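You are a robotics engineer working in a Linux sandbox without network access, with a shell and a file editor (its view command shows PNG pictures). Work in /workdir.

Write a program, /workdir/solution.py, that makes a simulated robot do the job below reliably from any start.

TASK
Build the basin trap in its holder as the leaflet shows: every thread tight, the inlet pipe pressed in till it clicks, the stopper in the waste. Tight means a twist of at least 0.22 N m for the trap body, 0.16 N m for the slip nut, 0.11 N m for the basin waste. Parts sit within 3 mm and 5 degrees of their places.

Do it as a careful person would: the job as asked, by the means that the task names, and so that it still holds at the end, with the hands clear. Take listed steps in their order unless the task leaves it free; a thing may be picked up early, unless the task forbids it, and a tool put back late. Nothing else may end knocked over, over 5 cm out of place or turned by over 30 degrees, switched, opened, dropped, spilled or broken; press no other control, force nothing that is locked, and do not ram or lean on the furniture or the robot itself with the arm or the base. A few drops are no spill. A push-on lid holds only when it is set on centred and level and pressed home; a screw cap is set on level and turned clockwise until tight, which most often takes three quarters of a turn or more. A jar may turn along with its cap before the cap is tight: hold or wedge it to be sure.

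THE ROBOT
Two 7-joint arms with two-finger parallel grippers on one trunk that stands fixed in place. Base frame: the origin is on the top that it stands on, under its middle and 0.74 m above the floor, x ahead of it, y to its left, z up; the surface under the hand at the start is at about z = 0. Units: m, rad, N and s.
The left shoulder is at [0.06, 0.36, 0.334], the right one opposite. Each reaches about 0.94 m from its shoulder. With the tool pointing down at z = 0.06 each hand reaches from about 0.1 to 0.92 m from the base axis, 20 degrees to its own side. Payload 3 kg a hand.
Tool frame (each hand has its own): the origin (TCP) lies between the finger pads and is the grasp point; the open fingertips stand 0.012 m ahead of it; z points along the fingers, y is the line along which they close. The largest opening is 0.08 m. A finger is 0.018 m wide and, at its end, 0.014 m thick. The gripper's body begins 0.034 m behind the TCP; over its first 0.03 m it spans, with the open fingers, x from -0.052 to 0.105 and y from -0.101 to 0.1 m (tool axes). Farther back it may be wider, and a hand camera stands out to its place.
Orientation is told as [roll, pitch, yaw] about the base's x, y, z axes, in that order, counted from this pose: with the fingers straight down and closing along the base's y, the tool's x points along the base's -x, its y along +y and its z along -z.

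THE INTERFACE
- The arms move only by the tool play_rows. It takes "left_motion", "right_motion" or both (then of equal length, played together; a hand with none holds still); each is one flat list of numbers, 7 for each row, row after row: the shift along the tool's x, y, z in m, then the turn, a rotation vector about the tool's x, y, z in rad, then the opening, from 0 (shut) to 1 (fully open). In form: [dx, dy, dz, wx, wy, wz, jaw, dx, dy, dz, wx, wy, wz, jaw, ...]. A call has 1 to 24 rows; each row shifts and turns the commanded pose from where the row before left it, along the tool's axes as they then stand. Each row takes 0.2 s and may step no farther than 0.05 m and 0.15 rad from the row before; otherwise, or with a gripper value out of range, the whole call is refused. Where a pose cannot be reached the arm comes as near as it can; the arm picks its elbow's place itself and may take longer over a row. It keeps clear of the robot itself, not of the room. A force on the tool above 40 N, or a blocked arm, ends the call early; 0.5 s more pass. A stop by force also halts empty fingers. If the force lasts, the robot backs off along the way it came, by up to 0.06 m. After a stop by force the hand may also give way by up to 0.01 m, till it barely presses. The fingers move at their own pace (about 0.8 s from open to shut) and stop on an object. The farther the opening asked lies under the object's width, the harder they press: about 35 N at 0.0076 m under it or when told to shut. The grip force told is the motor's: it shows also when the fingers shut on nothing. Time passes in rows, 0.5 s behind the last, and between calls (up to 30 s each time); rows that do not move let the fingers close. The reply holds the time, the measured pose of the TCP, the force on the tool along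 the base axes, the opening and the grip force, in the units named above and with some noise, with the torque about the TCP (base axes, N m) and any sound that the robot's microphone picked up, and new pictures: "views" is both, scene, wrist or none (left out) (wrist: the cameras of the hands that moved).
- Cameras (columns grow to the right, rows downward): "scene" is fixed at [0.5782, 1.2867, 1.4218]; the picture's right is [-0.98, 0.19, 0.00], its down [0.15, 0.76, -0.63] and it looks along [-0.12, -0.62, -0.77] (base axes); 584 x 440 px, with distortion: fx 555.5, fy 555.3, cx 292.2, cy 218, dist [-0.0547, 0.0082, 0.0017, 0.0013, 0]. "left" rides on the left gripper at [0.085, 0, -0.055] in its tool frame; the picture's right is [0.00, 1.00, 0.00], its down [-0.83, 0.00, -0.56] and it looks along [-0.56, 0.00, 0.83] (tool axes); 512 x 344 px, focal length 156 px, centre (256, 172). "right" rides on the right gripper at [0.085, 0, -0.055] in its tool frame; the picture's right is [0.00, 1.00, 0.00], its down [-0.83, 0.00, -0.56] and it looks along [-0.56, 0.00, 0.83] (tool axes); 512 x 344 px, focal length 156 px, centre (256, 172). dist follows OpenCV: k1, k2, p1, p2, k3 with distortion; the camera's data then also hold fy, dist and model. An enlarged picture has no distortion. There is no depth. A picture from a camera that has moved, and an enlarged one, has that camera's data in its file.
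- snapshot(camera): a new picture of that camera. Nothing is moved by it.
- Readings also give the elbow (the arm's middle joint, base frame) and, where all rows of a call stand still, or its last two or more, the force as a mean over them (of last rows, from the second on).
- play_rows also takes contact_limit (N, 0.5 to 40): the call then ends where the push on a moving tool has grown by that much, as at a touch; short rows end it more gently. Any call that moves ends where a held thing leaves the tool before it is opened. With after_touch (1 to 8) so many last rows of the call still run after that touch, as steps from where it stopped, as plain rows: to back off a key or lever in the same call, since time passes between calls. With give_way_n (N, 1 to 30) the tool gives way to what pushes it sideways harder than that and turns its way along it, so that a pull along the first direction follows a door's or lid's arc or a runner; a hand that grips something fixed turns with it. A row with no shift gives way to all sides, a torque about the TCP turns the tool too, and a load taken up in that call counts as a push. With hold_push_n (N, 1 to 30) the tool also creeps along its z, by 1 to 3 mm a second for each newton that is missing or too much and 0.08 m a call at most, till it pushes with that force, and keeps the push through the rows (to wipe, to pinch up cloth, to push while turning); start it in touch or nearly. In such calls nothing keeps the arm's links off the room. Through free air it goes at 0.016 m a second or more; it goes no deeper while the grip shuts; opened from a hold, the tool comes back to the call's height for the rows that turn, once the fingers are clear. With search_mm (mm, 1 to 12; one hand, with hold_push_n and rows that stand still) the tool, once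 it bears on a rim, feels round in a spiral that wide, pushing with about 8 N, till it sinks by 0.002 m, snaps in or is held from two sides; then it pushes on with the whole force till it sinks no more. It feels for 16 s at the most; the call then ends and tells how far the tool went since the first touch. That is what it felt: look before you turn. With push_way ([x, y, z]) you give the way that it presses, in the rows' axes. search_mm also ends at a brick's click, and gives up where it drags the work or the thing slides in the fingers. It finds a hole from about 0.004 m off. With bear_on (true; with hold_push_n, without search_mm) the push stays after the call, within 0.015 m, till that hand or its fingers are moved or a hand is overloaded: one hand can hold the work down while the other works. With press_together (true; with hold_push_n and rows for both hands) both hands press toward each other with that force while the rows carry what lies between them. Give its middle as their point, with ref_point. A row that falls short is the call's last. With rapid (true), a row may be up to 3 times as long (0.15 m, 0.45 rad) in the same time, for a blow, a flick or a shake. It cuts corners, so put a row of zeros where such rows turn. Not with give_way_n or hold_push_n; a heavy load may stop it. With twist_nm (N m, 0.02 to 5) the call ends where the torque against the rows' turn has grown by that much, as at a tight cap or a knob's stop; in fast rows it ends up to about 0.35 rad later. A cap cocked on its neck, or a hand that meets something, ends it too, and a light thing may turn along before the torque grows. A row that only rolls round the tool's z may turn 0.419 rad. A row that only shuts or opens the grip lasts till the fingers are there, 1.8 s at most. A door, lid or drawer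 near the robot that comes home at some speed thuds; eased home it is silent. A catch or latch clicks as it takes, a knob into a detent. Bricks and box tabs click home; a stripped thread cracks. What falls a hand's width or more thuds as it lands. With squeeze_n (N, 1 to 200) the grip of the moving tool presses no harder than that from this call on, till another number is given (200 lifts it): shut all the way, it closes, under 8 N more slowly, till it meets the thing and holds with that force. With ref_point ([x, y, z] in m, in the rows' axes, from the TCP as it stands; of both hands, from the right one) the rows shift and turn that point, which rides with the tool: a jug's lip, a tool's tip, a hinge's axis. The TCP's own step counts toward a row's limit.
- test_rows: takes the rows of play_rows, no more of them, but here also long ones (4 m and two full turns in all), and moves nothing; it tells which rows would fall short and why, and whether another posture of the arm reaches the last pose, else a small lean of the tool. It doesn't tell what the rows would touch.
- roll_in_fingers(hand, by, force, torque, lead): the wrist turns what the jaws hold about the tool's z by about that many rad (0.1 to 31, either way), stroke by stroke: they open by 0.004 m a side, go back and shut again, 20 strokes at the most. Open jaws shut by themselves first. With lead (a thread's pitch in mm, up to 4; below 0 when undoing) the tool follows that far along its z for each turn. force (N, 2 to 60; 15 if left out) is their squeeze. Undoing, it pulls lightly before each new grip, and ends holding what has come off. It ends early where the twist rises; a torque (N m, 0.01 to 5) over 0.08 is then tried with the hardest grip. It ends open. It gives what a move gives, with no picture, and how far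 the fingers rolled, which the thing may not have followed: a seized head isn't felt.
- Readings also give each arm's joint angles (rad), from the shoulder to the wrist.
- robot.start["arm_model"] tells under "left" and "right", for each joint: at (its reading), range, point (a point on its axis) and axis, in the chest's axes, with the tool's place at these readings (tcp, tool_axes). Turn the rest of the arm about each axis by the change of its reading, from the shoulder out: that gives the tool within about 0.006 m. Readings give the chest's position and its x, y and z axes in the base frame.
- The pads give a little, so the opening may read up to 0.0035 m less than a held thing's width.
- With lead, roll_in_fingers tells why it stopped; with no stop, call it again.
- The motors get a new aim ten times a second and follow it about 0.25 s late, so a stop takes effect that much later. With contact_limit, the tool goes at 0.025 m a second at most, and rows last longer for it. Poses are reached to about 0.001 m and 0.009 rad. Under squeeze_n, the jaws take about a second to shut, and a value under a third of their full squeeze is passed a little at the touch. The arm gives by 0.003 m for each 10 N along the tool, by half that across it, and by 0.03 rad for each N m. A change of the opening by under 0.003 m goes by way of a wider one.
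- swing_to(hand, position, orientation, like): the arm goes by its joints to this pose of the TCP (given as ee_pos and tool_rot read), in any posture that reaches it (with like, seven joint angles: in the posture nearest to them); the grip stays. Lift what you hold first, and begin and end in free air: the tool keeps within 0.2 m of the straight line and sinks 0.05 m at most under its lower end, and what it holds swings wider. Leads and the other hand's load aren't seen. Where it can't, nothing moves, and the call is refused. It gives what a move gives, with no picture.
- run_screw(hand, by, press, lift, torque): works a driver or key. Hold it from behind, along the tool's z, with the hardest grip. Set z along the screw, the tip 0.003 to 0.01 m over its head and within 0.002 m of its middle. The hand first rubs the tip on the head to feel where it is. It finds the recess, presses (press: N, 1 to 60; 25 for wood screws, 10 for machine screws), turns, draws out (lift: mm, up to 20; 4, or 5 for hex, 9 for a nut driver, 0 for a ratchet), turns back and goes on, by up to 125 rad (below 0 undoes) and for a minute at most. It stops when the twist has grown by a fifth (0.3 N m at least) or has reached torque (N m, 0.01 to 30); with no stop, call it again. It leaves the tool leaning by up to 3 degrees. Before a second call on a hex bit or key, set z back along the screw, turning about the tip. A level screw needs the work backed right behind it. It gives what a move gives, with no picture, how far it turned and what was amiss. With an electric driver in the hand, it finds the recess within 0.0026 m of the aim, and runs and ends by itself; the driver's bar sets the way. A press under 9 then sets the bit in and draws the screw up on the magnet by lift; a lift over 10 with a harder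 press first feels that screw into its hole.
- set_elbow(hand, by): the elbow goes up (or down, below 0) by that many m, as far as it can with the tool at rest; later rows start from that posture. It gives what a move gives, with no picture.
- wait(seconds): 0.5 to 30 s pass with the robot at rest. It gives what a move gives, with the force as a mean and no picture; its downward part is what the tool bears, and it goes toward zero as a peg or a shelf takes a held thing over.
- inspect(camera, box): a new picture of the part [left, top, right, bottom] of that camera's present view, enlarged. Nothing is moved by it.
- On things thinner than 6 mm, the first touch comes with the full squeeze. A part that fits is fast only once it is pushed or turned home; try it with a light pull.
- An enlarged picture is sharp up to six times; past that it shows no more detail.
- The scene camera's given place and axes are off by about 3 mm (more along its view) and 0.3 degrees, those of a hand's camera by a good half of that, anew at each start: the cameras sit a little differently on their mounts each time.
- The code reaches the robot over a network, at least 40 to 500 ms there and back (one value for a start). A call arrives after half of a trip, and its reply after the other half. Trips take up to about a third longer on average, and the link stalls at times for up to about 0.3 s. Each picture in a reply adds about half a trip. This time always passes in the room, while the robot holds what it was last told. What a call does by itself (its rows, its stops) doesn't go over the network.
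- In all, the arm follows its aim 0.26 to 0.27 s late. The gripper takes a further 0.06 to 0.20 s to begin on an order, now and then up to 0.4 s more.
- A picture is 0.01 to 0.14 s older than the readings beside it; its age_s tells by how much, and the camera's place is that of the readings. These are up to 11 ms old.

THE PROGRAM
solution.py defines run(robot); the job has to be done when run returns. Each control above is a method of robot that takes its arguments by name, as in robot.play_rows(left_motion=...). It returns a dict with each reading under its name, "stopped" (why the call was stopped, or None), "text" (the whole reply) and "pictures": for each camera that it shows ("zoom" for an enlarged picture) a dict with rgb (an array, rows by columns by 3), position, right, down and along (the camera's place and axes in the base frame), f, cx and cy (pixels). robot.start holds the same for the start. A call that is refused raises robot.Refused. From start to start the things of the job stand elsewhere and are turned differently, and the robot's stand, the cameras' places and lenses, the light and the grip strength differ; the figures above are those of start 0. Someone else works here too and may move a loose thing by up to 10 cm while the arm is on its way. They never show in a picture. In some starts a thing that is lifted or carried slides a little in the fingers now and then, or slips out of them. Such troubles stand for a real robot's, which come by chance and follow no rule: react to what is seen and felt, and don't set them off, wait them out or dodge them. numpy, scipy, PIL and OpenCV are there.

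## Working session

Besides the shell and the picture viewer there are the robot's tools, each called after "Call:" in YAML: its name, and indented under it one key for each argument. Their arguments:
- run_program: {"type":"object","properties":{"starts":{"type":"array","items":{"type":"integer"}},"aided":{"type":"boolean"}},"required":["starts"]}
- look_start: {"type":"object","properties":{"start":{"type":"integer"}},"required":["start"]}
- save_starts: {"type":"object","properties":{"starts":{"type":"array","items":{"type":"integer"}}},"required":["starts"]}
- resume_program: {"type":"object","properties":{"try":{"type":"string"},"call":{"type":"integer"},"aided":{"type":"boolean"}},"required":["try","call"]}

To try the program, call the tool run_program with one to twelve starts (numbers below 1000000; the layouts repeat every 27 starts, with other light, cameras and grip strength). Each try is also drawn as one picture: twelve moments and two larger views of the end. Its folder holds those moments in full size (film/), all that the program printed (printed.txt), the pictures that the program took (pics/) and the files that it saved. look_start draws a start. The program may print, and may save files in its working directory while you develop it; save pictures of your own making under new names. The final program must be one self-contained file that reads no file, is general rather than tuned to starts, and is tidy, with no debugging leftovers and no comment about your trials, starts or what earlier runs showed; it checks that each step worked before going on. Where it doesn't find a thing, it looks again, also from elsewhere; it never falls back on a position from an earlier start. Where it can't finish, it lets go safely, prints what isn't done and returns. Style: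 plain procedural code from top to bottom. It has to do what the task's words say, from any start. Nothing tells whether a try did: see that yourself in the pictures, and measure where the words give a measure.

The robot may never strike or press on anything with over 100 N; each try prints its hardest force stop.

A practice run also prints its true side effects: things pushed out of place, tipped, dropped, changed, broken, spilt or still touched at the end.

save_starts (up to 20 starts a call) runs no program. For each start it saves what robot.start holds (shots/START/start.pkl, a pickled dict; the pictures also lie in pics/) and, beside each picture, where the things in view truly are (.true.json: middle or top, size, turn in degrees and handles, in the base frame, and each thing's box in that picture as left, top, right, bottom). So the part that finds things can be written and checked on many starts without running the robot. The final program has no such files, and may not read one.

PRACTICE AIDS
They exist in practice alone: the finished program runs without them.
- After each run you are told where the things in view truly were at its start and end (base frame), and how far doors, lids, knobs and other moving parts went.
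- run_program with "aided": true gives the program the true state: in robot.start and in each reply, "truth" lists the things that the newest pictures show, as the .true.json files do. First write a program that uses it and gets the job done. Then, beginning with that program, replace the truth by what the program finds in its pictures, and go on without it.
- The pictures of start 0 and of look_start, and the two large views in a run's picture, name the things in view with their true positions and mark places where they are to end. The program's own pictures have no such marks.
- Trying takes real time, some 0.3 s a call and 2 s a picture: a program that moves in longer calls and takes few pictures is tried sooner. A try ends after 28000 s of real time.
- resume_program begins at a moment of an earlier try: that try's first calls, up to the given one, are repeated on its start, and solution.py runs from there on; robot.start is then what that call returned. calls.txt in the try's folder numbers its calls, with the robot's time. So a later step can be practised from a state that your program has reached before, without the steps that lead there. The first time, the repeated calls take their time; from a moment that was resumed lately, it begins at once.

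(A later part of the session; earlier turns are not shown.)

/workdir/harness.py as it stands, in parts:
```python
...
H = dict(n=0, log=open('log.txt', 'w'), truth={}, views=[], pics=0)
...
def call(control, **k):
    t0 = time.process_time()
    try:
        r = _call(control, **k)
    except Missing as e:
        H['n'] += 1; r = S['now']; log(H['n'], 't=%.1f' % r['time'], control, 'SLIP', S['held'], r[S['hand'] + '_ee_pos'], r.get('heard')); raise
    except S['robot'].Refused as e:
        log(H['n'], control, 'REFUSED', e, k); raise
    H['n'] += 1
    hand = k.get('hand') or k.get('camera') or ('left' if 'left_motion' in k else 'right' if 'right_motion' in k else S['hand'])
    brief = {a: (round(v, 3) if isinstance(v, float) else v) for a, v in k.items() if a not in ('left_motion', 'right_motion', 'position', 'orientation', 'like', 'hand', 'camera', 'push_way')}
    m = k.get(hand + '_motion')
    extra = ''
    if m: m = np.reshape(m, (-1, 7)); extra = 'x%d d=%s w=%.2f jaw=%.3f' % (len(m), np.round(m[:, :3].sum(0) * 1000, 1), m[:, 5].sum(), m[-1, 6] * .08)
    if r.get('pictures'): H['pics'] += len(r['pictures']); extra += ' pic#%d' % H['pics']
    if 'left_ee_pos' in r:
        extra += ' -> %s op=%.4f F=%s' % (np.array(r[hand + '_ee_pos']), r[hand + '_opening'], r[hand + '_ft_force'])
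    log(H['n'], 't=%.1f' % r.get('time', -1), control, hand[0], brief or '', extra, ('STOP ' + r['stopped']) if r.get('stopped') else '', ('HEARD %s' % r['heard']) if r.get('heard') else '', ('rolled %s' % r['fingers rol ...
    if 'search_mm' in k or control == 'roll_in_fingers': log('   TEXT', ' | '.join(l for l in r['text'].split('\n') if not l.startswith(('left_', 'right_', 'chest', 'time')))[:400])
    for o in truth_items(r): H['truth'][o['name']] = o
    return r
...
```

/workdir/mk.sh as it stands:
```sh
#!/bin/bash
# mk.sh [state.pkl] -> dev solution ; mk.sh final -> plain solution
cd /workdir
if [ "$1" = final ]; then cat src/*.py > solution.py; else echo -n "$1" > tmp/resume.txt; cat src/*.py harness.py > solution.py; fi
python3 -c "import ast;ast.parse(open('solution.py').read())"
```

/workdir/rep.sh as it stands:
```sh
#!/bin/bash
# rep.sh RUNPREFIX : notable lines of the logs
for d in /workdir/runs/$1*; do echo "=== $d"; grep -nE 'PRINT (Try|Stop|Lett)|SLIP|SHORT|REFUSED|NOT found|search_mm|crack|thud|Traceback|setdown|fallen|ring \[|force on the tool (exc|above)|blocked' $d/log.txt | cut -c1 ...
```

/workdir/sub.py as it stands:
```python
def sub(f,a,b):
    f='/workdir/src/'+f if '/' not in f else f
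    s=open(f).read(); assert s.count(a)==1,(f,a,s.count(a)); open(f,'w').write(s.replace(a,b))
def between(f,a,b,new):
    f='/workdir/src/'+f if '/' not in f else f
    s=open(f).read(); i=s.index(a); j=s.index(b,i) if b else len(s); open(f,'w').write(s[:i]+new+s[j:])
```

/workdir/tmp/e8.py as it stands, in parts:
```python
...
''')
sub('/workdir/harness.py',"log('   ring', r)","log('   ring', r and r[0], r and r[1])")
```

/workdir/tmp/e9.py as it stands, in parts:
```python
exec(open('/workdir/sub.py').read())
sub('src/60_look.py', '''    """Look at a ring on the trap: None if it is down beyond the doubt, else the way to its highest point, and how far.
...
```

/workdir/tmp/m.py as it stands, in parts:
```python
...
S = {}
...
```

Call:
resume_program:
  try: "043_start29"
  call: 343
  aided: true

```text
start 29: the program ran to its end; ended at 2576 s after 690 calls; force stops 0; side effects: none; picture: runs/044_start29/film.png
truly, at the start (base frame, m): trap cup middle [0.419, 0.173, 0.026], turned 87.0 degrees; hair catcher middle [0.482, 0.261, 0.026], turned -72.0 degrees; cup seal middle [0.441, 0.442, 0.02], turned -137.0 degrees; dip pipe middle [0.188, -0.152, 0.055], turned -128.0 degrees; neck seal middle [0.387, 0.39, 0.021], turned -137.0 degrees; waste washer middle [0.336, 0.342, 0.02], turned -137.0 degrees; waste stopper middle [0.383, 0.018, 0.014], turned -104.0 degrees; trap body middle [0.69, 0.285, 0.037], turned -121.0 degrees; slip nut middle [0.201, 0.17, 0.012], turned -109.0 degrees; inlet pipe middle [0.081, 0.208, 0.024], turned -18.0 degrees; basin waste middle [0.238, 0.019, 0.019], turned 123.0 degrees; trap leaflet middle [0.583, -0.05, 0.133], turned -122.0 degrees; seal board middle [0.39, 0.394, 0.009],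 turned -137.0 degrees
truly, at the end (base frame, m): trap cup middle [0.311, 0.113, 0.036], turned 105.0 degrees; dip pipe middle [0.311, 0.114, 0.095], turned -129.0 degrees; neck seal middle [0.311, 0.114, 0.134], turned 134.0 degrees; waste washer middle [0.257, 0.289, 0.002], turned -48.0 degrees; waste stopper middle [0.383, 0.018, 0.014], turned -104.0 degrees; trap body middle [0.303, 0.103, 0.091], turned -131.0 degrees; slip nut middle [0.255, -0.033, 0.024], turned -151.0 degrees; inlet pipe middle [0.236, -0.096, 0.02], turned 111.0 degrees; basin waste middle [0.314, 0.108, 0.161], turned -115.0 degrees; trap leaflet middle [0.583, -0.05, 0.133], turned -122.0 degrees; seal board middle [0.39, 0.394, 0.009], turned -137.0 degrees
[361] Trying again: the basin waste cannot be turned on: the jaws are shut, and hold nothing
[367] Trying again: the basin waste is not on the trap
[440] Trying again: the basin waste cannot be gripped
[528] Trying again: the basin waste cannot be gripped
[629] Trying again: the basin waste cannot be gripped
[745] Trying again: the basin waste cannot be gripped
[854] Trying again: the basin waste cannot be gripped
[980] Trying again: the basin waste is stopped above the table
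Traceback (most recent call last):
  File "solution.py", line 2112, in run
    for n in names[first:]: build_in(n); print('Done:', n)
                            ~~~~~~~~^^^
  File "solution.py", line 2089, in g
    log('==', fname, *a); save(fname + '_' + (a[-1] if a else '')); return f(*a)
                                                                           ~^^^^
  File "solution.py", line 1967, in build_in
    raise Trouble('the %s could not be built in' % name)
<run_path>.Trouble: the basin waste could not be built in

calls 1033 time 2575.6
```

```bash
cd /workdir; cut -c1-230 runs/044_start29/log.txt | sed -n '1,44p'; head -5 runs/044_start29/calls.txt; sed -n '338,348p' runs/044_start29/calls.txt; cat runs/044_start29/printed.txt | head -5
```

```text
== build_in basin waste
== put_on right basin waste
344 t=678.7 swing_to r   -> [ 0.2171 -0.0179  0.2639] op=0.0575 F=[-0.5, -0.5, -0.9]   
345 t=680.5 swing_to r   -> [ 0.1229 -0.1199  0.3985] op=0.0575 F=[0.0, -0.6, -2.0]   
346 t=683.1 swing_to r   -> [0.194  0.0172 0.3592] op=0.0575 F=[0.1, 0.2, -1.1]   
347 t=685.8 swing_to r   -> [0.3093 0.1131 0.2391] op=0.0575 F=[0.0, 0.2, -0.6]   
348 t=687.0 wait r {'seconds': 0.5}  -> [0.309  0.113  0.2392] op=0.0575 F=[-0.4, 0.1, -2.3]   
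349 t=-1.0 inspect r {'box': [167, 151, 339, 266]}  pic#1   
   fit basin waste q=0.71 foot [0.3087 0.1126 0.2061] moved [-1.3  0.1  1.3] tilt=0.014 err_mm=[-1.3  0.6  1.1] 
   fit inlet pipe q=0.14 foot [0.3117 0.1131 0.1346] moved [-0.  -0.1  0. ] tilt=0.007 err_mm=[166.7 -78.9 156.6] 
350 t=692.5 play_rows r  x1 d=[-24.6  -3.   -1.3] w=0.00 jaw=0.000 -> [0.2991 0.1371 0.2412] op=0.0575 F=[0.3, 0.1, -0.8]   
351 t=-1.0 inspect r {'box': [143, 118, 367, 269]}  pic#2   
   fit basin waste q=0.76 foot [0.2986 0.1365 0.2078] moved [-0.2  0.2 -0.3] tilt=0.010 err_mm=[-1.4  0.5  0.8] 
   fit inlet pipe q=0.15 foot [0.3119 0.1135 0.1346] moved [0.3 0.3 0. ] tilt=0.009 err_mm=[166.9 -78.5 156.6] 
352 t=694.8 play_rows r  x1 d=[1.5 0.4 0.2] w=0.00 jaw=0.000 -> [0.2993 0.1353 0.2407] op=0.0575 F=[-0.7, 0.8, -1.3]   
353 t=-1.0 inspect r {'box': [144, 120, 366, 269]}  pic#3   
   fit basin waste q=0.78 foot [0.2991 0.1352 0.2073] moved [ 0.3 -0.   0. ] tilt=0.019 err_mm=[-0.9  0.2  1.3] 
   fit inlet pipe q=0.15 foot [0.3116 0.1146 0.1347] moved [-0.   1.3  0.1] tilt=0.009 err_mm=[166.6 -77.4 156.7] 
354 t=698.1 play_rows r {'contact_limit': 6} x1 d=[24.8  0.  15.6] w=0.00 jaw=0.000 -> [0.3098 0.1124 0.2242] op=0.0575 F=[-0.1, 0.6, -1.3]   
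355 t=699.1 play_rows r {'contact_limit': 6} x1 d=[-0.5 -2.4  6.2] w=-0.01 jaw=0.000 -> [0.3134 0.1153 0.2186] op=0.0575 F=[-0.1, -0.4, -1.3]   
356 t=700.2 play_rows r  x2 d=[0.2 1.3 0.4] w=0.00 jaw=0.000 -> [0.3123 0.114  0.2186] op=0.0575 F=[-0.4, 0.5, -1.6]   
357 t=701.1 play_rows r {'contact_limit': 5} x1 d=[-0.   0.   3.5] w=0.00 jaw=0.000 -> [0.3131 0.1134 0.2144] op=0.0575 F=[-0.3, 0.7, -2.2]   
358 t=703.1 play_rows r {'hold_push_n': 4} x6 d=[0. 0. 0.] w=0.00 jaw=0.000 -> [0.3123 0.1142 0.2041] op=0.0575 F=[0.2, -0.2, -1.4]   
== secure right basin waste
359 t=710.2 roll_in_fingers r {'by': 1.5, 'force': 25, 'torque': 0.16, 'lead': 2.4}  -> [0.3123 0.1138 0.2039] op=0.0726 F=[-1.0, 0.2, -0.4]   rolled 1.501
   TEXT fingers rolled: 1.501 | strokes: 2
360 t=712.9 play_rows r  x10 d=[-0.3  0.1  0. ] w=-1.29 jaw=0.073 -> [0.3135 0.1127 0.2035] op=0.0726 F=[-0.4, 0.5, 0.3]   
361 t=717.2 roll_in_fingers r {'by': 7.592, 'force': 25, 'torque': 0.16, 'lead': 2.4}  -> [0.3131 0.113  0.2033] op=0.0000 F=[0.2, -0.1, -0.3] STOP the jaws are shut, and hold nothing  rolled 0.0
   TEXT fingers rolled: 0.0 | strokes: 0 | stopped: the jaws are shut, and hold nothing
PRINT Trying again: the basin waste cannot be turned on: the jaws are shut, and hold nothing
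362 t=719.1 play_rows r  x2 d=[0. 0. 0.] w=0.00 jaw=0.080 -> [0.3131 0.113  0.2033] op=0.0797 F=[0.8, 0.5, -0.3]   
363 t=720.2 play_rows r  x2 d=[ -0.1   0.1 -44.5] w=0.00 jaw=0.080 -> [0.3127 0.1113 0.2475] op=0.0797 F=[0.5, 1.2, 0.0]   
== secure right basin waste
364 t=721.2 play_rows r  x1 d=[-0.   0.  -0.3] w=0.00 jaw=0.080 -> [0.3129 0.1129 0.2472] op=0.0797 F=[-0.6, -0.6, -0.3]   
365 t=-1.0 inspect r {'box': [184, 134, 325, 229]}  pic#4   
   fit basin waste q=0.18 foot [0.3144 0.1133 0.1713] moved [ 0.2 -0.  -0.2] tilt=0.009 err_mm=[ 0.4  5.3 42.3] 
   on_trap basin waste None
366 t=729.2 play_rows r  x7 d=[0. 0. 0.] w=0.90 jaw=0.080 -> [0.3123 0.1131 0.249 ] op=0.0797 F=[-0.6, 0.5, 0.8]   
367 t=-1.0 inspect r {'box': [184, 132, 327, 227]}  pic#5   
   fit basin waste q=0.15 foot [0.3097 0.113  0.1809] moved [-0.5  0.1 -0.1] tilt=0.015 err_mm=[-4.3  5.  51.9] 
   on_trap basin waste None
PRINT Trying again: the basin waste is not on the trap
368 t=736.6 play_rows r  x2 d=[0. 0. 0.] w=0.00 jaw=0.080 -> [0.3122 0.1132 0.249 ] op=0.0797 F=[-0.6, 0.1, 0.9]   
369 t=739.0 swing_to r   -> [0.3127 0.1142 0.2894] op=0.0797 F=[-0.2, 0.5, -1.3]   
1 1.9 s play_rows
2 5.0 s play_rows
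3 8.2 s play_rows
4 8.4 s snapshot
5 8.7 s inspect
338 662.6 s inspect
339 665.1 s play_rows
340 666.4 s play_rows
341 667.5 s play_rows
342 669.4 s play_rows
343 670.7 s play_rows
344 678.7 s swing_to
345 680.5 s swing_to
346 683.1 s swing_to
347 685.8 s swing_to
348 687.0 s wait
[361] Trying again: the basin waste cannot be turned on: the jaws are shut, and hold nothing
[367] Trying again: the basin waste is not on the trap
[440] Trying again: the basin waste cannot be gripped
[528] Trying again: the basin waste cannot be gripped
[629] Trying again: the basin waste cannot be gripped
```

View /workdir/runs/044_start29/film.png

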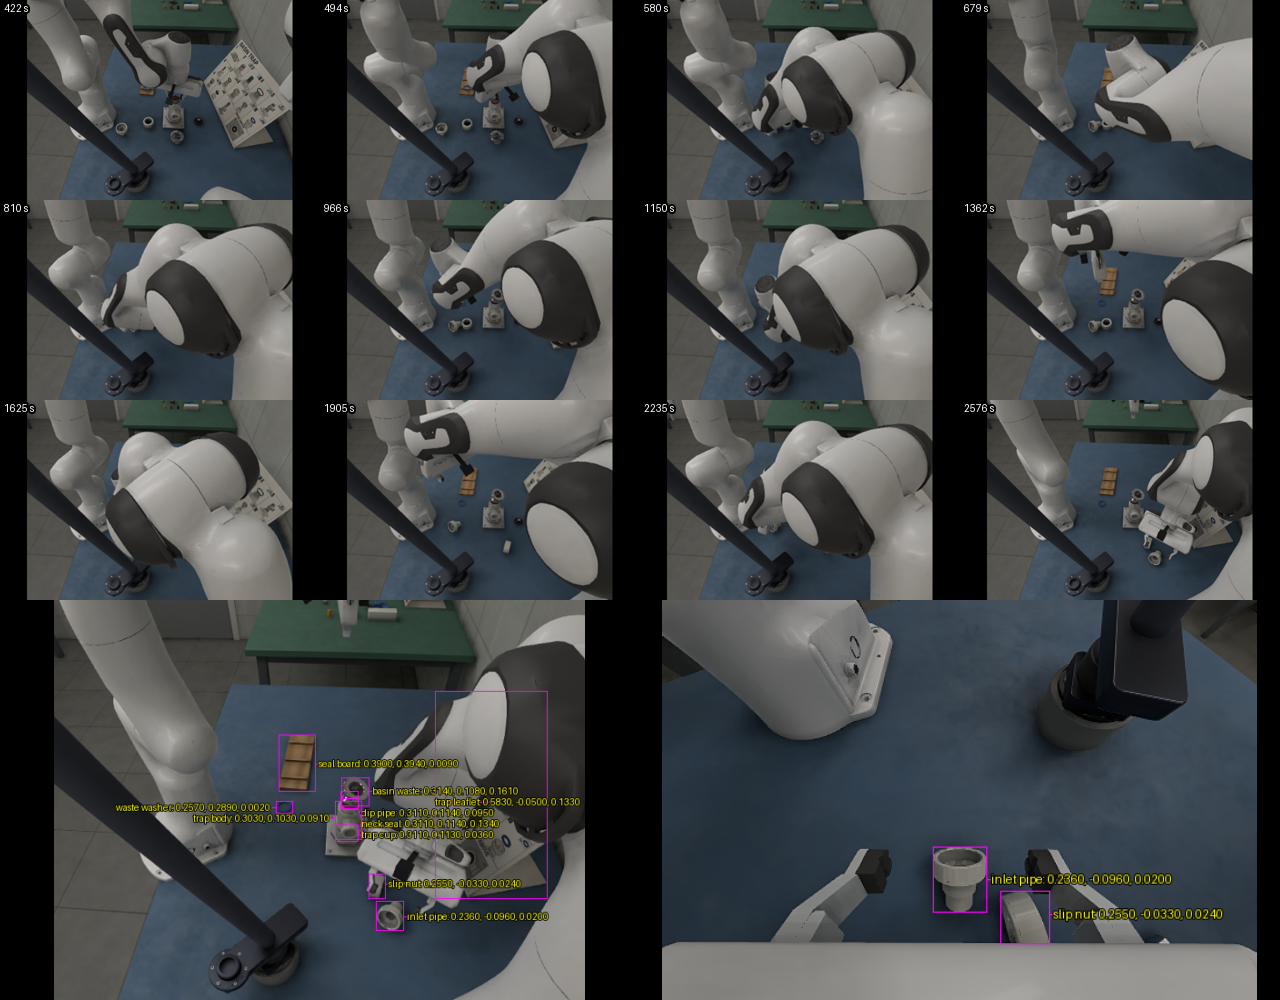

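```bash
cd /workdir && python3 - <<'EOF'
exec(open('/workdir/sub.py').read())
sub('/workdir/harness.py', '''    t0 = time.process_time()
    try:
''', '''    t0 = time.process_time()
    if S['now']['time'] - H.setdefault('t0', S['now']['time']) > (1550 if H['t0'] < 5 else 600): raise RuntimeError('dev time guard')
    try:
''')
EOF
cat src/*.py mock.py > tmp/m.py; (OMP_NUM_THREADS=1 timeout 280 python3 tmp/m.py 11 13 > tmp/o1.txt 2>&1 &  OMP_NUM_THREADS=1 timeout 280 python3 tmp/m.py 14 16 > tmp/o2.txt 2>&1; wait); cat tmp/o1.txt tmp/o2.txt | cut -c1-250; ./mk.sh
```

```text
11 t=570 cpu=35  l1.1 r0.9 r4.0 l4.6 l1.0 r2.9 r0.7 r0.8 r0.8 l1.0 [l225 1.9] r1.4 []
13 t=588 cpu=56  l1.4 r2.0 l3.5 r0.9 r0.7 l3.0 l0.9 l2.7 l0.9 r0.9 [l195 1.7] r2.1 ['no truth inlet pipe']
14 t=581 cpu=44  r0.7 l1.1 r4.1 r1.2 l1.1 r3.1 r0.8 r0.8 r0.8 r2.2 [l195 1.8] l2.7 ['no truth waste stopper']
16 t=555 cpu=47  r1.1 r1.2 r3.0 r1.0 l0.9 r2.9 l3.9 l0.7 r1.0 l1.1 [l240 2.1] l2.5 ['no truth slip nut', 'no truth waste stopper']
```

Call:
run_program:
  starts: [29,38,40,41]
  aided: true

```text
start 29: the program ran to its end; ended at 914 s after 419 calls; force stops 0; side effects: none; picture: runs/045_start29/film.png
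truly, at the start (base frame, m): trap cup middle [0.419, 0.173, 0.026], turned 87.0 degrees; hair catcher middle [0.482, 0.261, 0.026], turned -72.0 degrees; cup seal middle [0.441, 0.442, 0.02], turned -137.0 degrees; dip pipe middle [0.188, -0.152, 0.055], turned -128.0 degrees; neck seal middle [0.387, 0.39, 0.021], turned -137.0 degrees; waste washer middle [0.336, 0.342, 0.02], turned -137.0 degrees; waste stopper middle [0.383, 0.018, 0.014], turned -104.0 degrees; trap body middle [0.69, 0.285, 0.037], turned -121.0 degrees; slip nut middle [0.201, 0.17, 0.012], turned -109.0 degrees; inlet pipe middle [0.081, 0.208, 0.024], turned -18.0 degrees; basin waste middle [0.238, 0.019, 0.019], turned 123.0 degrees; trap leaflet middle [0.583, -0.05, 0.133], turned -122.0 degrees; seal board middle [0.39, 0.394, 0.009], turned -137.0 degrees
truly, at the end (base frame, m): trap cup middle [0.311, 0.113, 0.036], turned 104.0 degrees; hair catcher middle [0.311, 0.114, 0.049], turned -88.0 degrees; cup seal middle [0.311, 0.113, 0.052], turned 162.0 degrees; dip pipe middle [0.311, 0.113, 0.095], turned 47.0 degrees; neck seal middle [0.31, 0.113, 0.134], turned -42.0 degrees; waste washer middle [0.31, 0.112, 0.171], turned 34.0 degrees; waste stopper middle [0.31, 0.112, 0.215], turned -74.0 degrees; trap body middle [0.301, 0.104, 0.091], turned -140.0 degrees; slip nut middle [0.311, 0.113, 0.13], turned 160.0 degrees; inlet pipe middle [0.311, 0.113, 0.158], turned 33.0 degrees; basin waste middle [0.311, 0.113, 0.191], turned -83.0 degrees; seal board middle [0.39, 0.393, 0.009], turned -137.0 degrees; trap leaflet middle [0.583, -0.05, 0.133], turned -122.0 degrees
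calls 419 time 914.2

start 38: the program ran to its end; ended at 1131 s after 446 calls; force stops 0; side effects: none; picture: runs/045_start38/film.png
truly, at the start (base frame, m): trap cup middle [0.44, 0.274, 0.026], turned 58.0 degrees; hair catcher middle [0.22, 0.03, 0.026], turned -132.0 degrees; cup seal middle [0.251, 0.351, 0.02], turned -115.0 degrees; dip pipe middle [0.335, -0.198, 0.055], turned -12.0 degrees; neck seal middle [0.219, 0.283, 0.021], turned -115.0 degrees; waste washer middle [0.189, 0.22, 0.02], turned -115.0 degrees; waste stopper middle [0.143, 0.08, 0.014], turned -83.0 degrees; trap body middle [0.283, 0.477, 0.037], turned 167.0 degrees; slip nut middle [0.461, 0.065, 0.012], turned -40.0 degrees; inlet pipe middle [0.321, -0.094, 0.024], turned -92.0 degrees; basin waste middle [0.174, -0.138, 0.019], turned 33.0 degrees; trap leaflet middle [0.662, 0.056, 0.133], turned -85.0 degrees
truly, at the end (base frame, m): trap cup middle [0.34, 0.05, 0.036], turned 30.0 degrees; hair catcher middle [0.341, 0.049, 0.049], turned -135.0 degrees; cup seal middle [0.34, 0.049, 0.052], turned -82.0 degrees; dip pipe middle [0.34, 0.049, 0.095], turned -145.0 degrees; neck seal middle [0.34, 0.049, 0.134], turned 81.0 degrees; waste washer middle [0.34, 0.049, 0.171], turned 34.0 degrees; waste stopper middle [0.34, 0.05, 0.215], turned -132.0 degrees; trap body middle [0.341, 0.036, 0.091], turned -88.0 degrees; slip nut middle [0.34, 0.049, 0.13], turned -160.0 degrees; inlet pipe middle [0.34, 0.049, 0.158], turned 136.0 degrees; basin waste middle [0.34, 0.049, 0.191], turned -144.0 degrees; trap leaflet middle [0.662, 0.056, 0.133], turned -85.0 degrees; seal board middle [0.221, 0.288, 0.009], turned -115.0 degrees
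calls 446 time 1130.7

start 40: the program ran to its end; ended at 994 s after 455 calls; force stops 0; side effects: none; picture: runs/045_start40/film.png
truly, at the start (base frame, m): trap cup middle [0.378, 0.525, 0.026], turned 140.0 degrees; hair catcher middle [0.278, 0.378, 0.026], turned 174.0 degrees; cup seal middle [0.551, 0.381, 0.02], turned -147.0 degrees; dip pipe middle [0.202, 0.024, 0.055], turned 37.0 degrees; neck seal middle [0.488, 0.341, 0.021], turned -147.0 degrees; waste washer middle [0.429, 0.303, 0.02], turned -147.0 degrees; waste stopper middle [0.285, 0.227, 0.014], turned 27.0 degrees; trap body middle [0.428, 0.053, 0.037], turned -125.0 degrees; slip nut middle [0.19, -0.072, 0.012], turned -178.0 degrees; inlet pipe middle [-0.015, -0.098, 0.024], turned 36.0 degrees; basin waste middle [0.189, 0.142, 0.019], turned -12.0 degrees; trap leaflet middle [0.521, -0.136, 0.133], turned -147.0 degrees; seal board middle [0.493, 0.344, 0.009], turned -147.0 degrees
truly, at the end (base frame, m): trap cup middle [0.346, 0.148, 0.036], turned -17.0 degrees; hair catcher middle [0.346, 0.149, 0.049], turned 127.0 degrees; cup seal middle [0.347, 0.148, 0.052], turned -168.0 degrees; dip pipe middle [0.346, 0.149, 0.095], turned -90.0 degrees; neck seal middle [0.347, 0.148, 0.134], turned 118.0 degrees; waste washer middle [0.347, 0.148, 0.171], turned 72.0 degrees; waste stopper middle [0.347, 0.148, 0.215], turned 41.0 degrees; trap body middle [0.337, 0.139, 0.091], turned -138.0 degrees; slip nut middle [0.346, 0.148, 0.13], turned 100.0 degrees; inlet pipe middle [0.346, 0.149, 0.158], turned -57.0 degrees; basin waste middle [0.346, 0.149, 0.191], turned 178.0 degrees; seal board middle [0.493, 0.344, 0.009], turned -147.0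 degrees; trap leaflet middle [0.521, -0.136, 0.133], turned -147.0 degrees
calls 455 time 993.5

start 41: the program ran to its end; ended at 1251 s after 552 calls; force stops 0; side effects: none; picture: runs/045_start41/film.png
truly, at the start (base frame, m): trap cup middle [0.424, 0.145, 0.026], turned 77.0 degrees; hair catcher middle [0.548, 0.194, 0.026], turned -17.0 degrees; cup seal middle [0.346, 0.357, 0.02], turned -125.0 degrees; dip pipe middle [0.26, -0.097, 0.055], turned 163.0 degrees; neck seal middle [0.304, 0.295, 0.021], turned -125.0 degrees; waste washer middle [0.264, 0.238, 0.02], turned -125.0 degrees; trap body middle [0.466, 0.278, 0.037], turned 157.0 degrees; slip nut middle [0.336, -0.033, 0.012], turned 70.0 degrees; inlet pipe middle [0.174, 0.189, 0.024], turned -61.0 degrees; basin waste middle [0.181, -0.008, 0.019], turned -28.0 degrees; trap leaflet middle [0.57, -0.098, 0.133], turned -132.0 degrees; seal board middle [0.306, 0.299, 0.009], turned -125.0 degrees
truly, at the end (base frame, m): trap cup middle [0.276, 0.078, 0.036], turned 104.0 degrees; hair catcher middle [0.275, 0.079, 0.049], turned -50.0 degrees; cup seal middle [0.276, 0.079, 0.052], turned -64.0 degrees; dip pipe middle [0.275, 0.079, 0.095], turned 50.0 degrees; neck seal middle [0.275, 0.078, 0.134], turned 48.0 degrees; waste washer middle [0.275, 0.078, 0.171], turned 133.0 degrees; waste stopper middle [0.276, 0.079, 0.215], turned 118.0 degrees; trap body middle [0.266, 0.07, 0.091], turned -139.0 degrees; slip nut middle [0.276, 0.078, 0.13], turned -116.0 degrees; inlet pipe middle [0.275, 0.079, 0.158], turned 177.0 degrees; basin waste middle [0.275, 0.079, 0.191], turned -46.0 degrees; seal board middle [0.306, 0.299, 0.009], turned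 -125.0 degrees; trap leaflet middle [0.57, -0.098, 0.133], turned -132.0 degrees
[451] Trying again: no arm can reach the waste stopper
[461] Trying again: no arm can reach the waste stopper
[467] Trying again: no arm can reach the waste stopper
[474] Trying again: no arm can reach the waste stopper
[481] Trying again: no arm can reach the waste stopper
calls 552 time 1250.9
```

```bash
cd /workdir && ./rep.sh 045 200
```

```text
=== /workdir/runs/045_start29
360:   setdown [0.165 0.165 0.   ] tilt=0.00 cost=0.85 angles [-0.0058 -0.2948  0.7863]
378:   fallen inlet pipe q=0.96 mid [0.1638 0.1653 0.0248] axis [0.   0.01 1.  ] TRUE {'centre': [0.165, 0.165, 0.024], 'size': [0.05, 0.05, 0.048], 'yaw': -63.0, 'tilt': 0, 'foot_top_z': [0.0, 0.048]
399:   SHORT 0.0046 0.000 [ 1.14  0.12 -0.05  2.23  0.01  0.79 -0.23] right joints allow a turn about the tool's z of: [2.269, -3.316]
522:   SHORT 0.0040 0.005 [ 0.87  0.13  0.23  2.24 -0.04  0.78 -3.09] right joints allow a turn about the tool's z of: [5.236, -0.524]
=== /workdir/runs/045_start38
200:   setdown [0.315 0.51  0.   ] tilt=0.00 cost=0.38 angles [ 0.0001 -0.6093 -2.618 ]
219:   fallen trap body q=0.80 mid [0.3136 0.5085 0.0374] axis [-0. -0.  1.] TRUE {'centre': [0.302, 0.501, 0.037], 'size': [0.086, 0.059, 0.074], 'yaw': -147.0, 'tilt': 0, 'foot_top_z': [0.0, 0.074]}
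252:178 t=367.0 play_rows l {'hold_push_n': 8, 'search_mm': 3} x6 d=[0. 0. 0.] w=0.00 jaw=0.000 -> [0.3402 0.0482 0.1341] op=0.0395 F=[-0.4, 0.3, 1.1] STOP stopped in row 6 (left hand): it sank and be
=== /workdir/runs/045_start40
102:76 t=134.7 play_rows l {'hold_push_n': 8, 'search_mm': 3} x6 d=[0. 0. 0.] w=0.00 jaw=0.000 -> [0.3458 0.1483 0.047 ] op=0.0566 F=[-0.2, 0.3, 0.8] STOP stopped in row 6 (left hand): it sank and bea
321:   ring [0.9659 0.2588 0.    ] 0.32
=== /workdir/runs/045_start41
170:   ring [-0.5    0.866  0.   ] 0.2
326:   ring [ 0.5   -0.866  0.   ] 0.45
415:   setdown [0.435 0.21  0.   ] tilt=0.00 cost=0.66 angles [ 0.0008 -0.5738  1.8324]
434:   fallen inlet pipe q=0.94 mid [0.436  0.2109 0.0244] axis [-0. -0.  1.] TRUE {'centre': [0.436, 0.21, 0.024], 'size': [0.05, 0.05, 0.048], 'yaw': -61.0, 'tilt': 0, 'foot_top_z': [0.0, 0.048]}
601:PRINT Trying again: no arm can reach the waste stopper
612:   fallen waste stopper q=0.84 mid [0.0982 0.0294 0.0147] axis [ 0.02 -0.01  1.  ] TRUE {'centre': [0.097, 0.029, 0.014], 'size': [0.042, 0.042, 0.027], 'yaw': 111.0, 'tilt': 0, 'foot_top_z': [0.0
613:PRINT Trying again: no arm can reach the waste stopper
620:   fallen waste stopper q=0.89 mid [0.0977 0.0293 0.015 ] axis [ 0.02 -0.02  1.  ] TRUE {'centre': [0.097, 0.029, 0.014], 'size': [0.042, 0.042, 0.027], 'yaw': 111.0, 'tilt': 0, 'foot_top_z': [0.0
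621:PRINT Trying again: no arm can reach the waste stopper
629:   fallen waste stopper q=0.77 mid [0.0954 0.0277 0.0142] axis [ 0.02 -0.01 -1.  ] TRUE {'centre': [0.097, 0.029, 0.014], 'size': [0.042, 0.042, 0.027], 'yaw': 111.0, 'tilt': 0, 'foot_top_z': [0.0
630:PRINT Trying again: no arm can reach the waste stopper
638:   fallen waste stopper q=0.85 mid [0.098  0.0295 0.0146] axis [0.04 0.02 1.  ] TRUE {'centre': [0.097, 0.029, 0.014], 'size': [0.042, 0.042, 0.027], 'yaw': 111.0, 'tilt': 0, 'foot_top_z': [0.0, 0
639:PRINT Trying again: no arm can reach the waste stopper
646:   fallen waste stopper q=0.82 mid [0.1004 0.0303 0.0138] axis [ 0.05  0.04 -1.  ] TRUE {'centre': [0.097, 0.029, 0.014], 'size': [0.042, 0.042, 0.027], 'yaw': 111.0, 'tilt': 0, 'foot_top_z': [0.0
659:   fallen waste stopper q=0.79 mid [0.0999 0.0319 0.0129] axis [ 0.1   0.1  -0.99] TRUE {'centre': [0.097, 0.029, 0.014], 'size': [0.042, 0.042, 0.027], 'yaw': 111.0, 'tilt': 0, 'foot_top_z': [0.0
667:   setdown [ 0.2176 -0.0824  0.0231] tilt=2.32 cost=0.48 angles [0.     0.3207 0.7854]
688:   fallen waste stopper q=0.73 mid [ 0.2291 -0.0658  0.0136] axis [-0.01  0.    1.  ] TRUE {'centre': [0.228, -0.067, 0.014], 'size': [0.042, 0.042, 0.027], 'yaw': 88.0, 'tilt': 0, 'foot_top_z': [
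703:   fallen waste stopper q=0.84 mid [ 0.2273 -0.0674  0.0142] axis [-0. -0.  1.] TRUE {'centre': [0.228, -0.067, 0.014], 'size': [0.042, 0.042, 0.027], 'yaw': 88.0, 'tilt': 0, 'foot_top_z': [0.0, 0
```

```bash
cd /workdir && grep -n "found" runs/045_start41/log.txt | head -14 | cut -c1-160; awk '/== build_in waste stopper/{f=1} f' runs/045_start41/log.txt | grep -vE "swing_to|wait" | cut -c1-230 | head -90
```

```text
19:   found trap cup [0.4263 0.146  0.    ] err_mm=[2.3 1.  0. ]
20:   found hair catcher [0.5505 0.1939 0.    ] err_mm=[ 2.5 -0.1  0. ]
21:   found cup seal [0.3439 0.3594 0.018 ] err_mm=[-2.1  2.4  0. ]
22:   found trap body [0.4809 0.274  0.    ] err_mm=[2.4 1.3 0. ]
23:   found dip pipe [ 0.2556 -0.0974  0.    ] err_mm=[-4.4 -0.4  0. ]
24:   found neck seal [0.3072 0.2953 0.018 ] err_mm=[3.2 0.3 0. ]
25:   found slip nut [ 0.3382 -0.0325  0.    ] err_mm=[2.2 0.5 0. ]
26:   found inlet pipe [0.1778 0.1889 0.    ] err_mm=[ 3.8 -0.1  0. ]
27:   found waste washer [0.2638 0.2377 0.018 ] err_mm=[-0.2 -0.3  0. ]
28:   found basin waste [ 0.1812 -0.0069  0.    ] err_mm=[0.2 1.1 0. ]
29:   found waste stopper [0.1015 0.0287 0.    ] err_mm=[ 4.5 -0.3  0. ]
399:   found inlet pipe [0.1409 0.2485 0.    ] err_mm=[-0.1  0.5  0. ]
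== build_in waste stopper
PRINT Trying again: no arm can reach the waste stopper
452 t=1013.5 play_rows r  x2 d=[0. 0. 0.] w=0.00 jaw=0.080 -> [0.2761 0.0796 0.2527] op=0.0797 F=[0.6, 0.1, -0.3]   
459 t=-1.0 snapshot r   pic#59   
460 t=-1.0 inspect r {'box': [141, 15, 366, 166]}  pic#60   
461 t=-1.0 inspect r {'box': [210, 80, 295, 137]}  pic#61   
   fallen waste stopper q=0.84 mid [0.0982 0.0294 0.0147] axis [ 0.02 -0.01  1.  ] TRUE {'centre': [0.097, 0.029, 0.014], 'size': [0.042, 0.042, 0.027], 'yaw': 111.0, 'tilt': 0, 'foot_top_z': [0.0, 0.027]}
PRINT Trying again: no arm can reach the waste stopper
462 t=1033.9 play_rows r  x2 d=[0. 0. 0.] w=0.00 jaw=0.080 -> [0.1018 0.0288 0.3304] op=0.0797 F=[-0.2, 0.4, 0.4]   
465 t=-1.0 snapshot r   pic#62   
466 t=-1.0 inspect r {'box': [141, 15, 366, 166]}  pic#63   
467 t=-1.0 inspect r {'box': [211, 79, 297, 136]}  pic#64   
   fallen waste stopper q=0.89 mid [0.0977 0.0293 0.015 ] axis [ 0.02 -0.02  1.  ] TRUE {'centre': [0.097, 0.029, 0.014], 'size': [0.042, 0.042, 0.027], 'yaw': 111.0, 'tilt': 0, 'foot_top_z': [0.0, 0.027]}
PRINT Trying again: no arm can reach the waste stopper
468 t=1047.3 play_rows r  x2 d=[0. 0. 0.] w=0.00 jaw=0.080 -> [0.0978 0.0293 0.3301] op=0.0797 F=[-0.4, 0.9, -0.4]   
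472 t=-1.0 snapshot r   pic#65   
473 t=-1.0 inspect r {'box': [140, 14, 366, 166]}  pic#66   
474 t=-1.0 inspect r {'box': [206, 81, 292, 138]}  pic#67   
   fallen waste stopper q=0.77 mid [0.0954 0.0277 0.0142] axis [ 0.02 -0.01 -1.  ] TRUE {'centre': [0.097, 0.029, 0.014], 'size': [0.042, 0.042, 0.027], 'yaw': 111.0, 'tilt': 0, 'foot_top_z': [0.0, 0.027]}
PRINT Trying again: no arm can reach the waste stopper
475 t=1080.3 play_rows r  x2 d=[0. 0. 0.] w=0.00 jaw=0.080 -> [0.0974 0.0294 0.33  ] op=0.0797 F=[0.4, 0.4, -0.5]   
479 t=-1.0 snapshot r   pic#68   
480 t=-1.0 inspect r {'box': [141, 15, 366, 166]}  pic#69   
481 t=-1.0 inspect r {'box': [211, 77, 296, 134]}  pic#70   
   fallen waste stopper q=0.85 mid [0.098  0.0295 0.0146] axis [0.04 0.02 1.  ] TRUE {'centre': [0.097, 0.029, 0.014], 'size': [0.042, 0.042, 0.027], 'yaw': 111.0, 'tilt': 0, 'foot_top_z': [0.0, 0.027]}
PRINT Trying again: no arm can reach the waste stopper
482 t=1096.8 play_rows r  x2 d=[0. 0. 0.] w=0.00 jaw=0.080 -> [0.0952 0.0273 0.3305] op=0.0797 F=[-1.0, -0.1, 0.5]   
485 t=-1.0 snapshot r   pic#71   
486 t=-1.0 inspect r {'box': [141, 15, 367, 166]}  pic#72   
487 t=-1.0 inspect r {'box': [211, 78, 297, 136]}  pic#73   
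   fallen waste stopper q=0.82 mid [0.1004 0.0303 0.0138] axis [ 0.05  0.04 -1.  ] TRUE {'centre': [0.097, 0.029, 0.014], 'size': [0.042, 0.042, 0.027], 'yaw': 111.0, 'tilt': 0, 'foot_top_z': [0.0, 0.027]}
   grasp waste stopper right cost=26.19 angles [0.     1.     1.1759] q [1.34 0.71 0.04 1.97 0.15 1.45 0.11]
497 t=1148.6 play_rows r  x2 d=[0. 0. 0.] w=0.00 jaw=0.080 -> [0.11   0.0524 0.0726] op=0.0797 F=[-0.2, 0.2, -0.3]   
498 t=-1.0 inspect r {'box': [171, 160, 336, 271]}  pic#74   
   fallen waste stopper q=0.79 mid [0.0999 0.0319 0.0129] axis [ 0.1   0.1  -0.99] TRUE {'centre': [0.097, 0.029, 0.014], 'size': [0.042, 0.042, 0.027], 'yaw': 111.0, 'tilt': 0, 'foot_top_z': [0.0, 0.027]}
499 t=1152.6 play_rows r {'contact_limit': 6} x2 d=[-15.6   2.1  27.7] w=-0.00 jaw=0.080 -> [0.1025 0.0395 0.0457] op=0.0797 F=[-0.8, 0.6, 0.2]   
500 t=1153.9 play_rows r {'contact_limit': 6} x1 d=[-7.2  0.1 12.1] w=-0.00 jaw=0.080 -> [0.0992 0.0343 0.0332] op=0.0797 F=[0.1, 0.0, 0.5]   
501 t=1155.0 play_rows r {'contact_limit': 6} x1 d=[-3.4 -1.   6.3] w=0.00 jaw=0.080 -> [0.0979 0.0305 0.0267] op=0.0797 F=[-0.8, 1.1, 0.0]   
502 t=1158.4 play_rows r {'squeeze_n': 25} x2 d=[0. 0. 0.] w=0.00 jaw=0.000 -> [0.0981 0.0306 0.0267] op=0.0127 F=[-1.1, -0.2, -0.1]   
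503 t=1159.8 play_rows r  x3 d=[ 32.7  -1.2 -50.6] w=0.00 jaw=0.000 -> [0.1096 0.0519 0.0817] op=0.0127 F=[-0.7, 0.4, -1.0]   
504 t=-1.0 inspect r {'box': [138, 176, 363, 327]}  pic#75   
   fit waste stopper q=0.62 foot [0.1091 0.0509 0.0749] moved [-0.9 -0.8 -7.1] tilt=0.143 err_mm=[ 0.1 -0.1 19.9] 
   setdown [ 0.2176 -0.0824  0.0231] tilt=2.32 cost=0.48 angles [0.     0.3207 0.7854]
509 t=-1.0 inspect r {'box': [148, 178, 355, 317]}  pic#76   
   fit waste stopper q=0.65 foot [ 0.2173 -0.0827  0.0919] moved [-0.2 -0.4 -1.1] tilt=0.729 err_mm=[-2.7 -2.7 32.9] 
510 t=1174.7 play_rows r {'contact_limit': 6} x2 d=[-14.6   0.   42.4] w=0.00 jaw=0.000 -> [ 0.2164 -0.0849  0.0523] op=0.0127 F=[-0.4, -0.6, -0.2]   
511 t=1175.9 play_rows r {'contact_limit': 6} x1 d=[-3.2  0.9 10.6] w=0.00 jaw=0.000 -> [ 0.2141 -0.0834  0.0413] op=0.0127 F=[0.5, 0.4, -0.4]   
512 t=1176.9 play_rows r {'contact_limit': 6} x1 d=[-2.4 -1.8  6.6] w=0.00 jaw=0.000 -> [ 0.2161 -0.0843  0.035 ] op=0.0127 F=[0.5, 0.8, 0.1]   
513 t=1178.9 play_rows r {'hold_push_n': 2} x6 d=[0. 0. 0.] w=0.00 jaw=0.000 -> [ 0.2161 -0.0843  0.0318] op=0.0127 F=[-0.7, 0.4, -1.1]   
514 t=1180.7 play_rows r  x2 d=[0. 0. 0.] w=0.00 jaw=0.080 -> [ 0.2164 -0.0847  0.0309] op=0.0801 F=[-0.1, 0.7, -0.1]   
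515 t=1182.1 play_rows r  x3 d=[ 21.5   0.  -64.7] w=0.00 jaw=0.080 -> [ 0.2156 -0.086   0.1001] op=0.0801 F=[-0.1, 0.5, -0.5]   
   grasp waste stopper right cost=11.14 angles [ 0.     -0.5    -2.3636] q [ 0.99  0.33  0.02  2.6   0.16  0.71 -3.05]
521 t=1195.6 play_rows r  x2 d=[0. 0. 0.] w=0.00 jaw=0.080 -> [ 0.232  -0.0686  0.0848] op=0.0801 F=[-0.8, -0.1, -0.4]   
522 t=-1.0 inspect r {'box': [188, 116, 317, 203]}  pic#77   
   fallen waste stopper q=0.73 mid [ 0.2291 -0.0658  0.0136] axis [-0.01  0.    1.  ] TRUE {'centre': [0.228, -0.067, 0.014], 'size': [0.042, 0.042, 0.027], 'yaw': 88.0, 'tilt': 0, 'foot_top_z': [0.0, 0.027]}
   fit waste stopper q=0.82 foot [ 0.2297 -0.0652  0.    ] moved [0.5 0.6 0. ] tilt=0.000 err_mm=[1.7 1.8 0. ] 
   grasp waste stopper right cost=1.10 angles [0.    0.    1.309] q [ 1.05  0.27 -0.    2.86 -0.    0.02 -0.26]
533 t=1219.3 play_rows r  x2 d=[0. 0. 0.] w=0.00 jaw=0.038 -> [ 0.2298 -0.0654  0.0787] op=0.0381 F=[-0.3, 1.0, 0.2]   
534 t=-1.0 inspect r {'box': [175, 117, 329, 220]}  pic#78   
   fallen waste stopper q=0.84 mid [ 0.2273 -0.0674  0.0142] axis [-0. -0.  1.] TRUE {'centre': [0.228, -0.067, 0.014], 'size': [0.042, 0.042, 0.027], 'yaw': 88.0, 'tilt': 0, 'foot_top_z': [0.0, 0.027]}
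   fit waste stopper q=0.78 foot [ 0.2273 -0.0675  0.    ] moved [-0.1 -0.1  0. ] tilt=0.000 err_mm=[-0.7 -0.5  0. ] 
535 t=1223.4 play_rows r {'contact_limit': 6} x2 d=[ 2.7  1.9 31.7] w=-0.00 jaw=0.038 -> [ 0.227  -0.0692  0.047 ] op=0.0381 F=[-0.4, 0.6, -0.1]   
536 t=1224.7 play_rows r {'contact_limit': 6} x1 d=[-1.7  0.1 13. ] w=-0.00 jaw=0.038 -> [ 0.2276 -0.0665  0.0344] op=0.0381 F=[0.1, -0.1, 0.4]   
537 t=1225.8 play_rows r {'contact_limit': 6} x1 d=[1.  0.1 7.4] w=0.01 jaw=0.038 -> [ 0.2275 -0.0665  0.0262] op=0.0381 F=[0.0, 0.2, 0.1]   
538 t=1228.5 play_rows r {'squeeze_n': 25} x2 d=[0. 0. 0.] w=0.00 jaw=0.000 -> [ 0.2275 -0.0665  0.0263] op=0.0128 F=[-0.1, -0.5, 1.4]   
539 t=1229.9 play_rows r  x3 d=[  0.9  -0.2 -62.4] w=0.00 jaw=0.000 -> [ 0.2281 -0.0683  0.0903] op=0.0128 F=[0.4, 0.0, -0.6]   
== put_on right waste stopper
544 t=-1.0 inspect r {'box': [171, 152, 331, 260]}  pic#79   
   fit waste stopper q=0.54 foot [0.2757 0.079  0.2317] moved [-0.4  0.5 -0.8] tilt=0.002 err_mm=[-0.3  0.  -0.3] 
   fit basin waste q=0.60 foot [0.275  0.0786 0.1729] moved [ 0.4  0.5 -0.1] tilt=0.013 err_mm=[ 0.  -0.4 -0.1] 
545 t=1241.5 play_rows r {'contact_limit': 6} x1 d=[-0.2  0.5 12.7] w=0.00 jaw=0.000 -> [0.2752 0.0796 0.2448] op=0.0128 F=[-0.8, 0.1, -0.5]   
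546 t=1242.5 play_rows r {'contact_limit': 6} x1 d=[-0.  -0.1  5.7] w=-0.00 jaw=0.000 -> [0.2753 0.0799 0.2397] op=0.0128 F=[0.3, -0.3, 0.2]   
547 t=1243.7 play_rows r {'contact_limit': 5} x2 d=[ 0.  -0.   7.6] w=0.00 jaw=0.000 -> [0.2756 0.0791 0.2321] op=0.0128 F=[0.6, 0.0, -0.9]   
548 t=1245.6 play_rows r {'hold_push_n': 4} x6 d=[0. 0. 0.] w=0.00 jaw=0.000 -> [0.2756 0.0796 0.2281] op=0.0128 F=[0.5, -0.6, 4.9]   
549 t=1247.7 play_rows r  x2 d=[0. 0. 0.] w=0.00 jaw=0.038 -> [0.2756 0.0795 0.2281] op=0.0377 F=[0.6, -0.4, 0.2]   
== secure right waste stopper
550 t=1248.8 play_rows r  x2 d=[ -0.1  -0.2 -41.4] w=0.00 jaw=0.038 -> [0.2752 0.079  0.2678] op=0.0377 F=[-0.2, 0.0, -0.2]   
551 t=-1.0 inspect r {'box': [193, 143, 310, 222]}  pic#80   
   fit waste stopper q=0.76 foot [0.2758 0.0784 0.2022] moved [-0.3  0.3 -0.3] tilt=0.008 err_mm=[-0.2 -0.6  0.2] 
   on_trap waste stopper 0.0003158940115552173
PRINT Done: waste stopper
552 t=1250.9 play_rows r  x2 d=[ -0.2  -0.2 -60. ] w=0.00 jaw=0.038 -> [0.2758 0.0795 0.3266] op=0.0377 F=[-0.3, 0.2, -0.8]   
```

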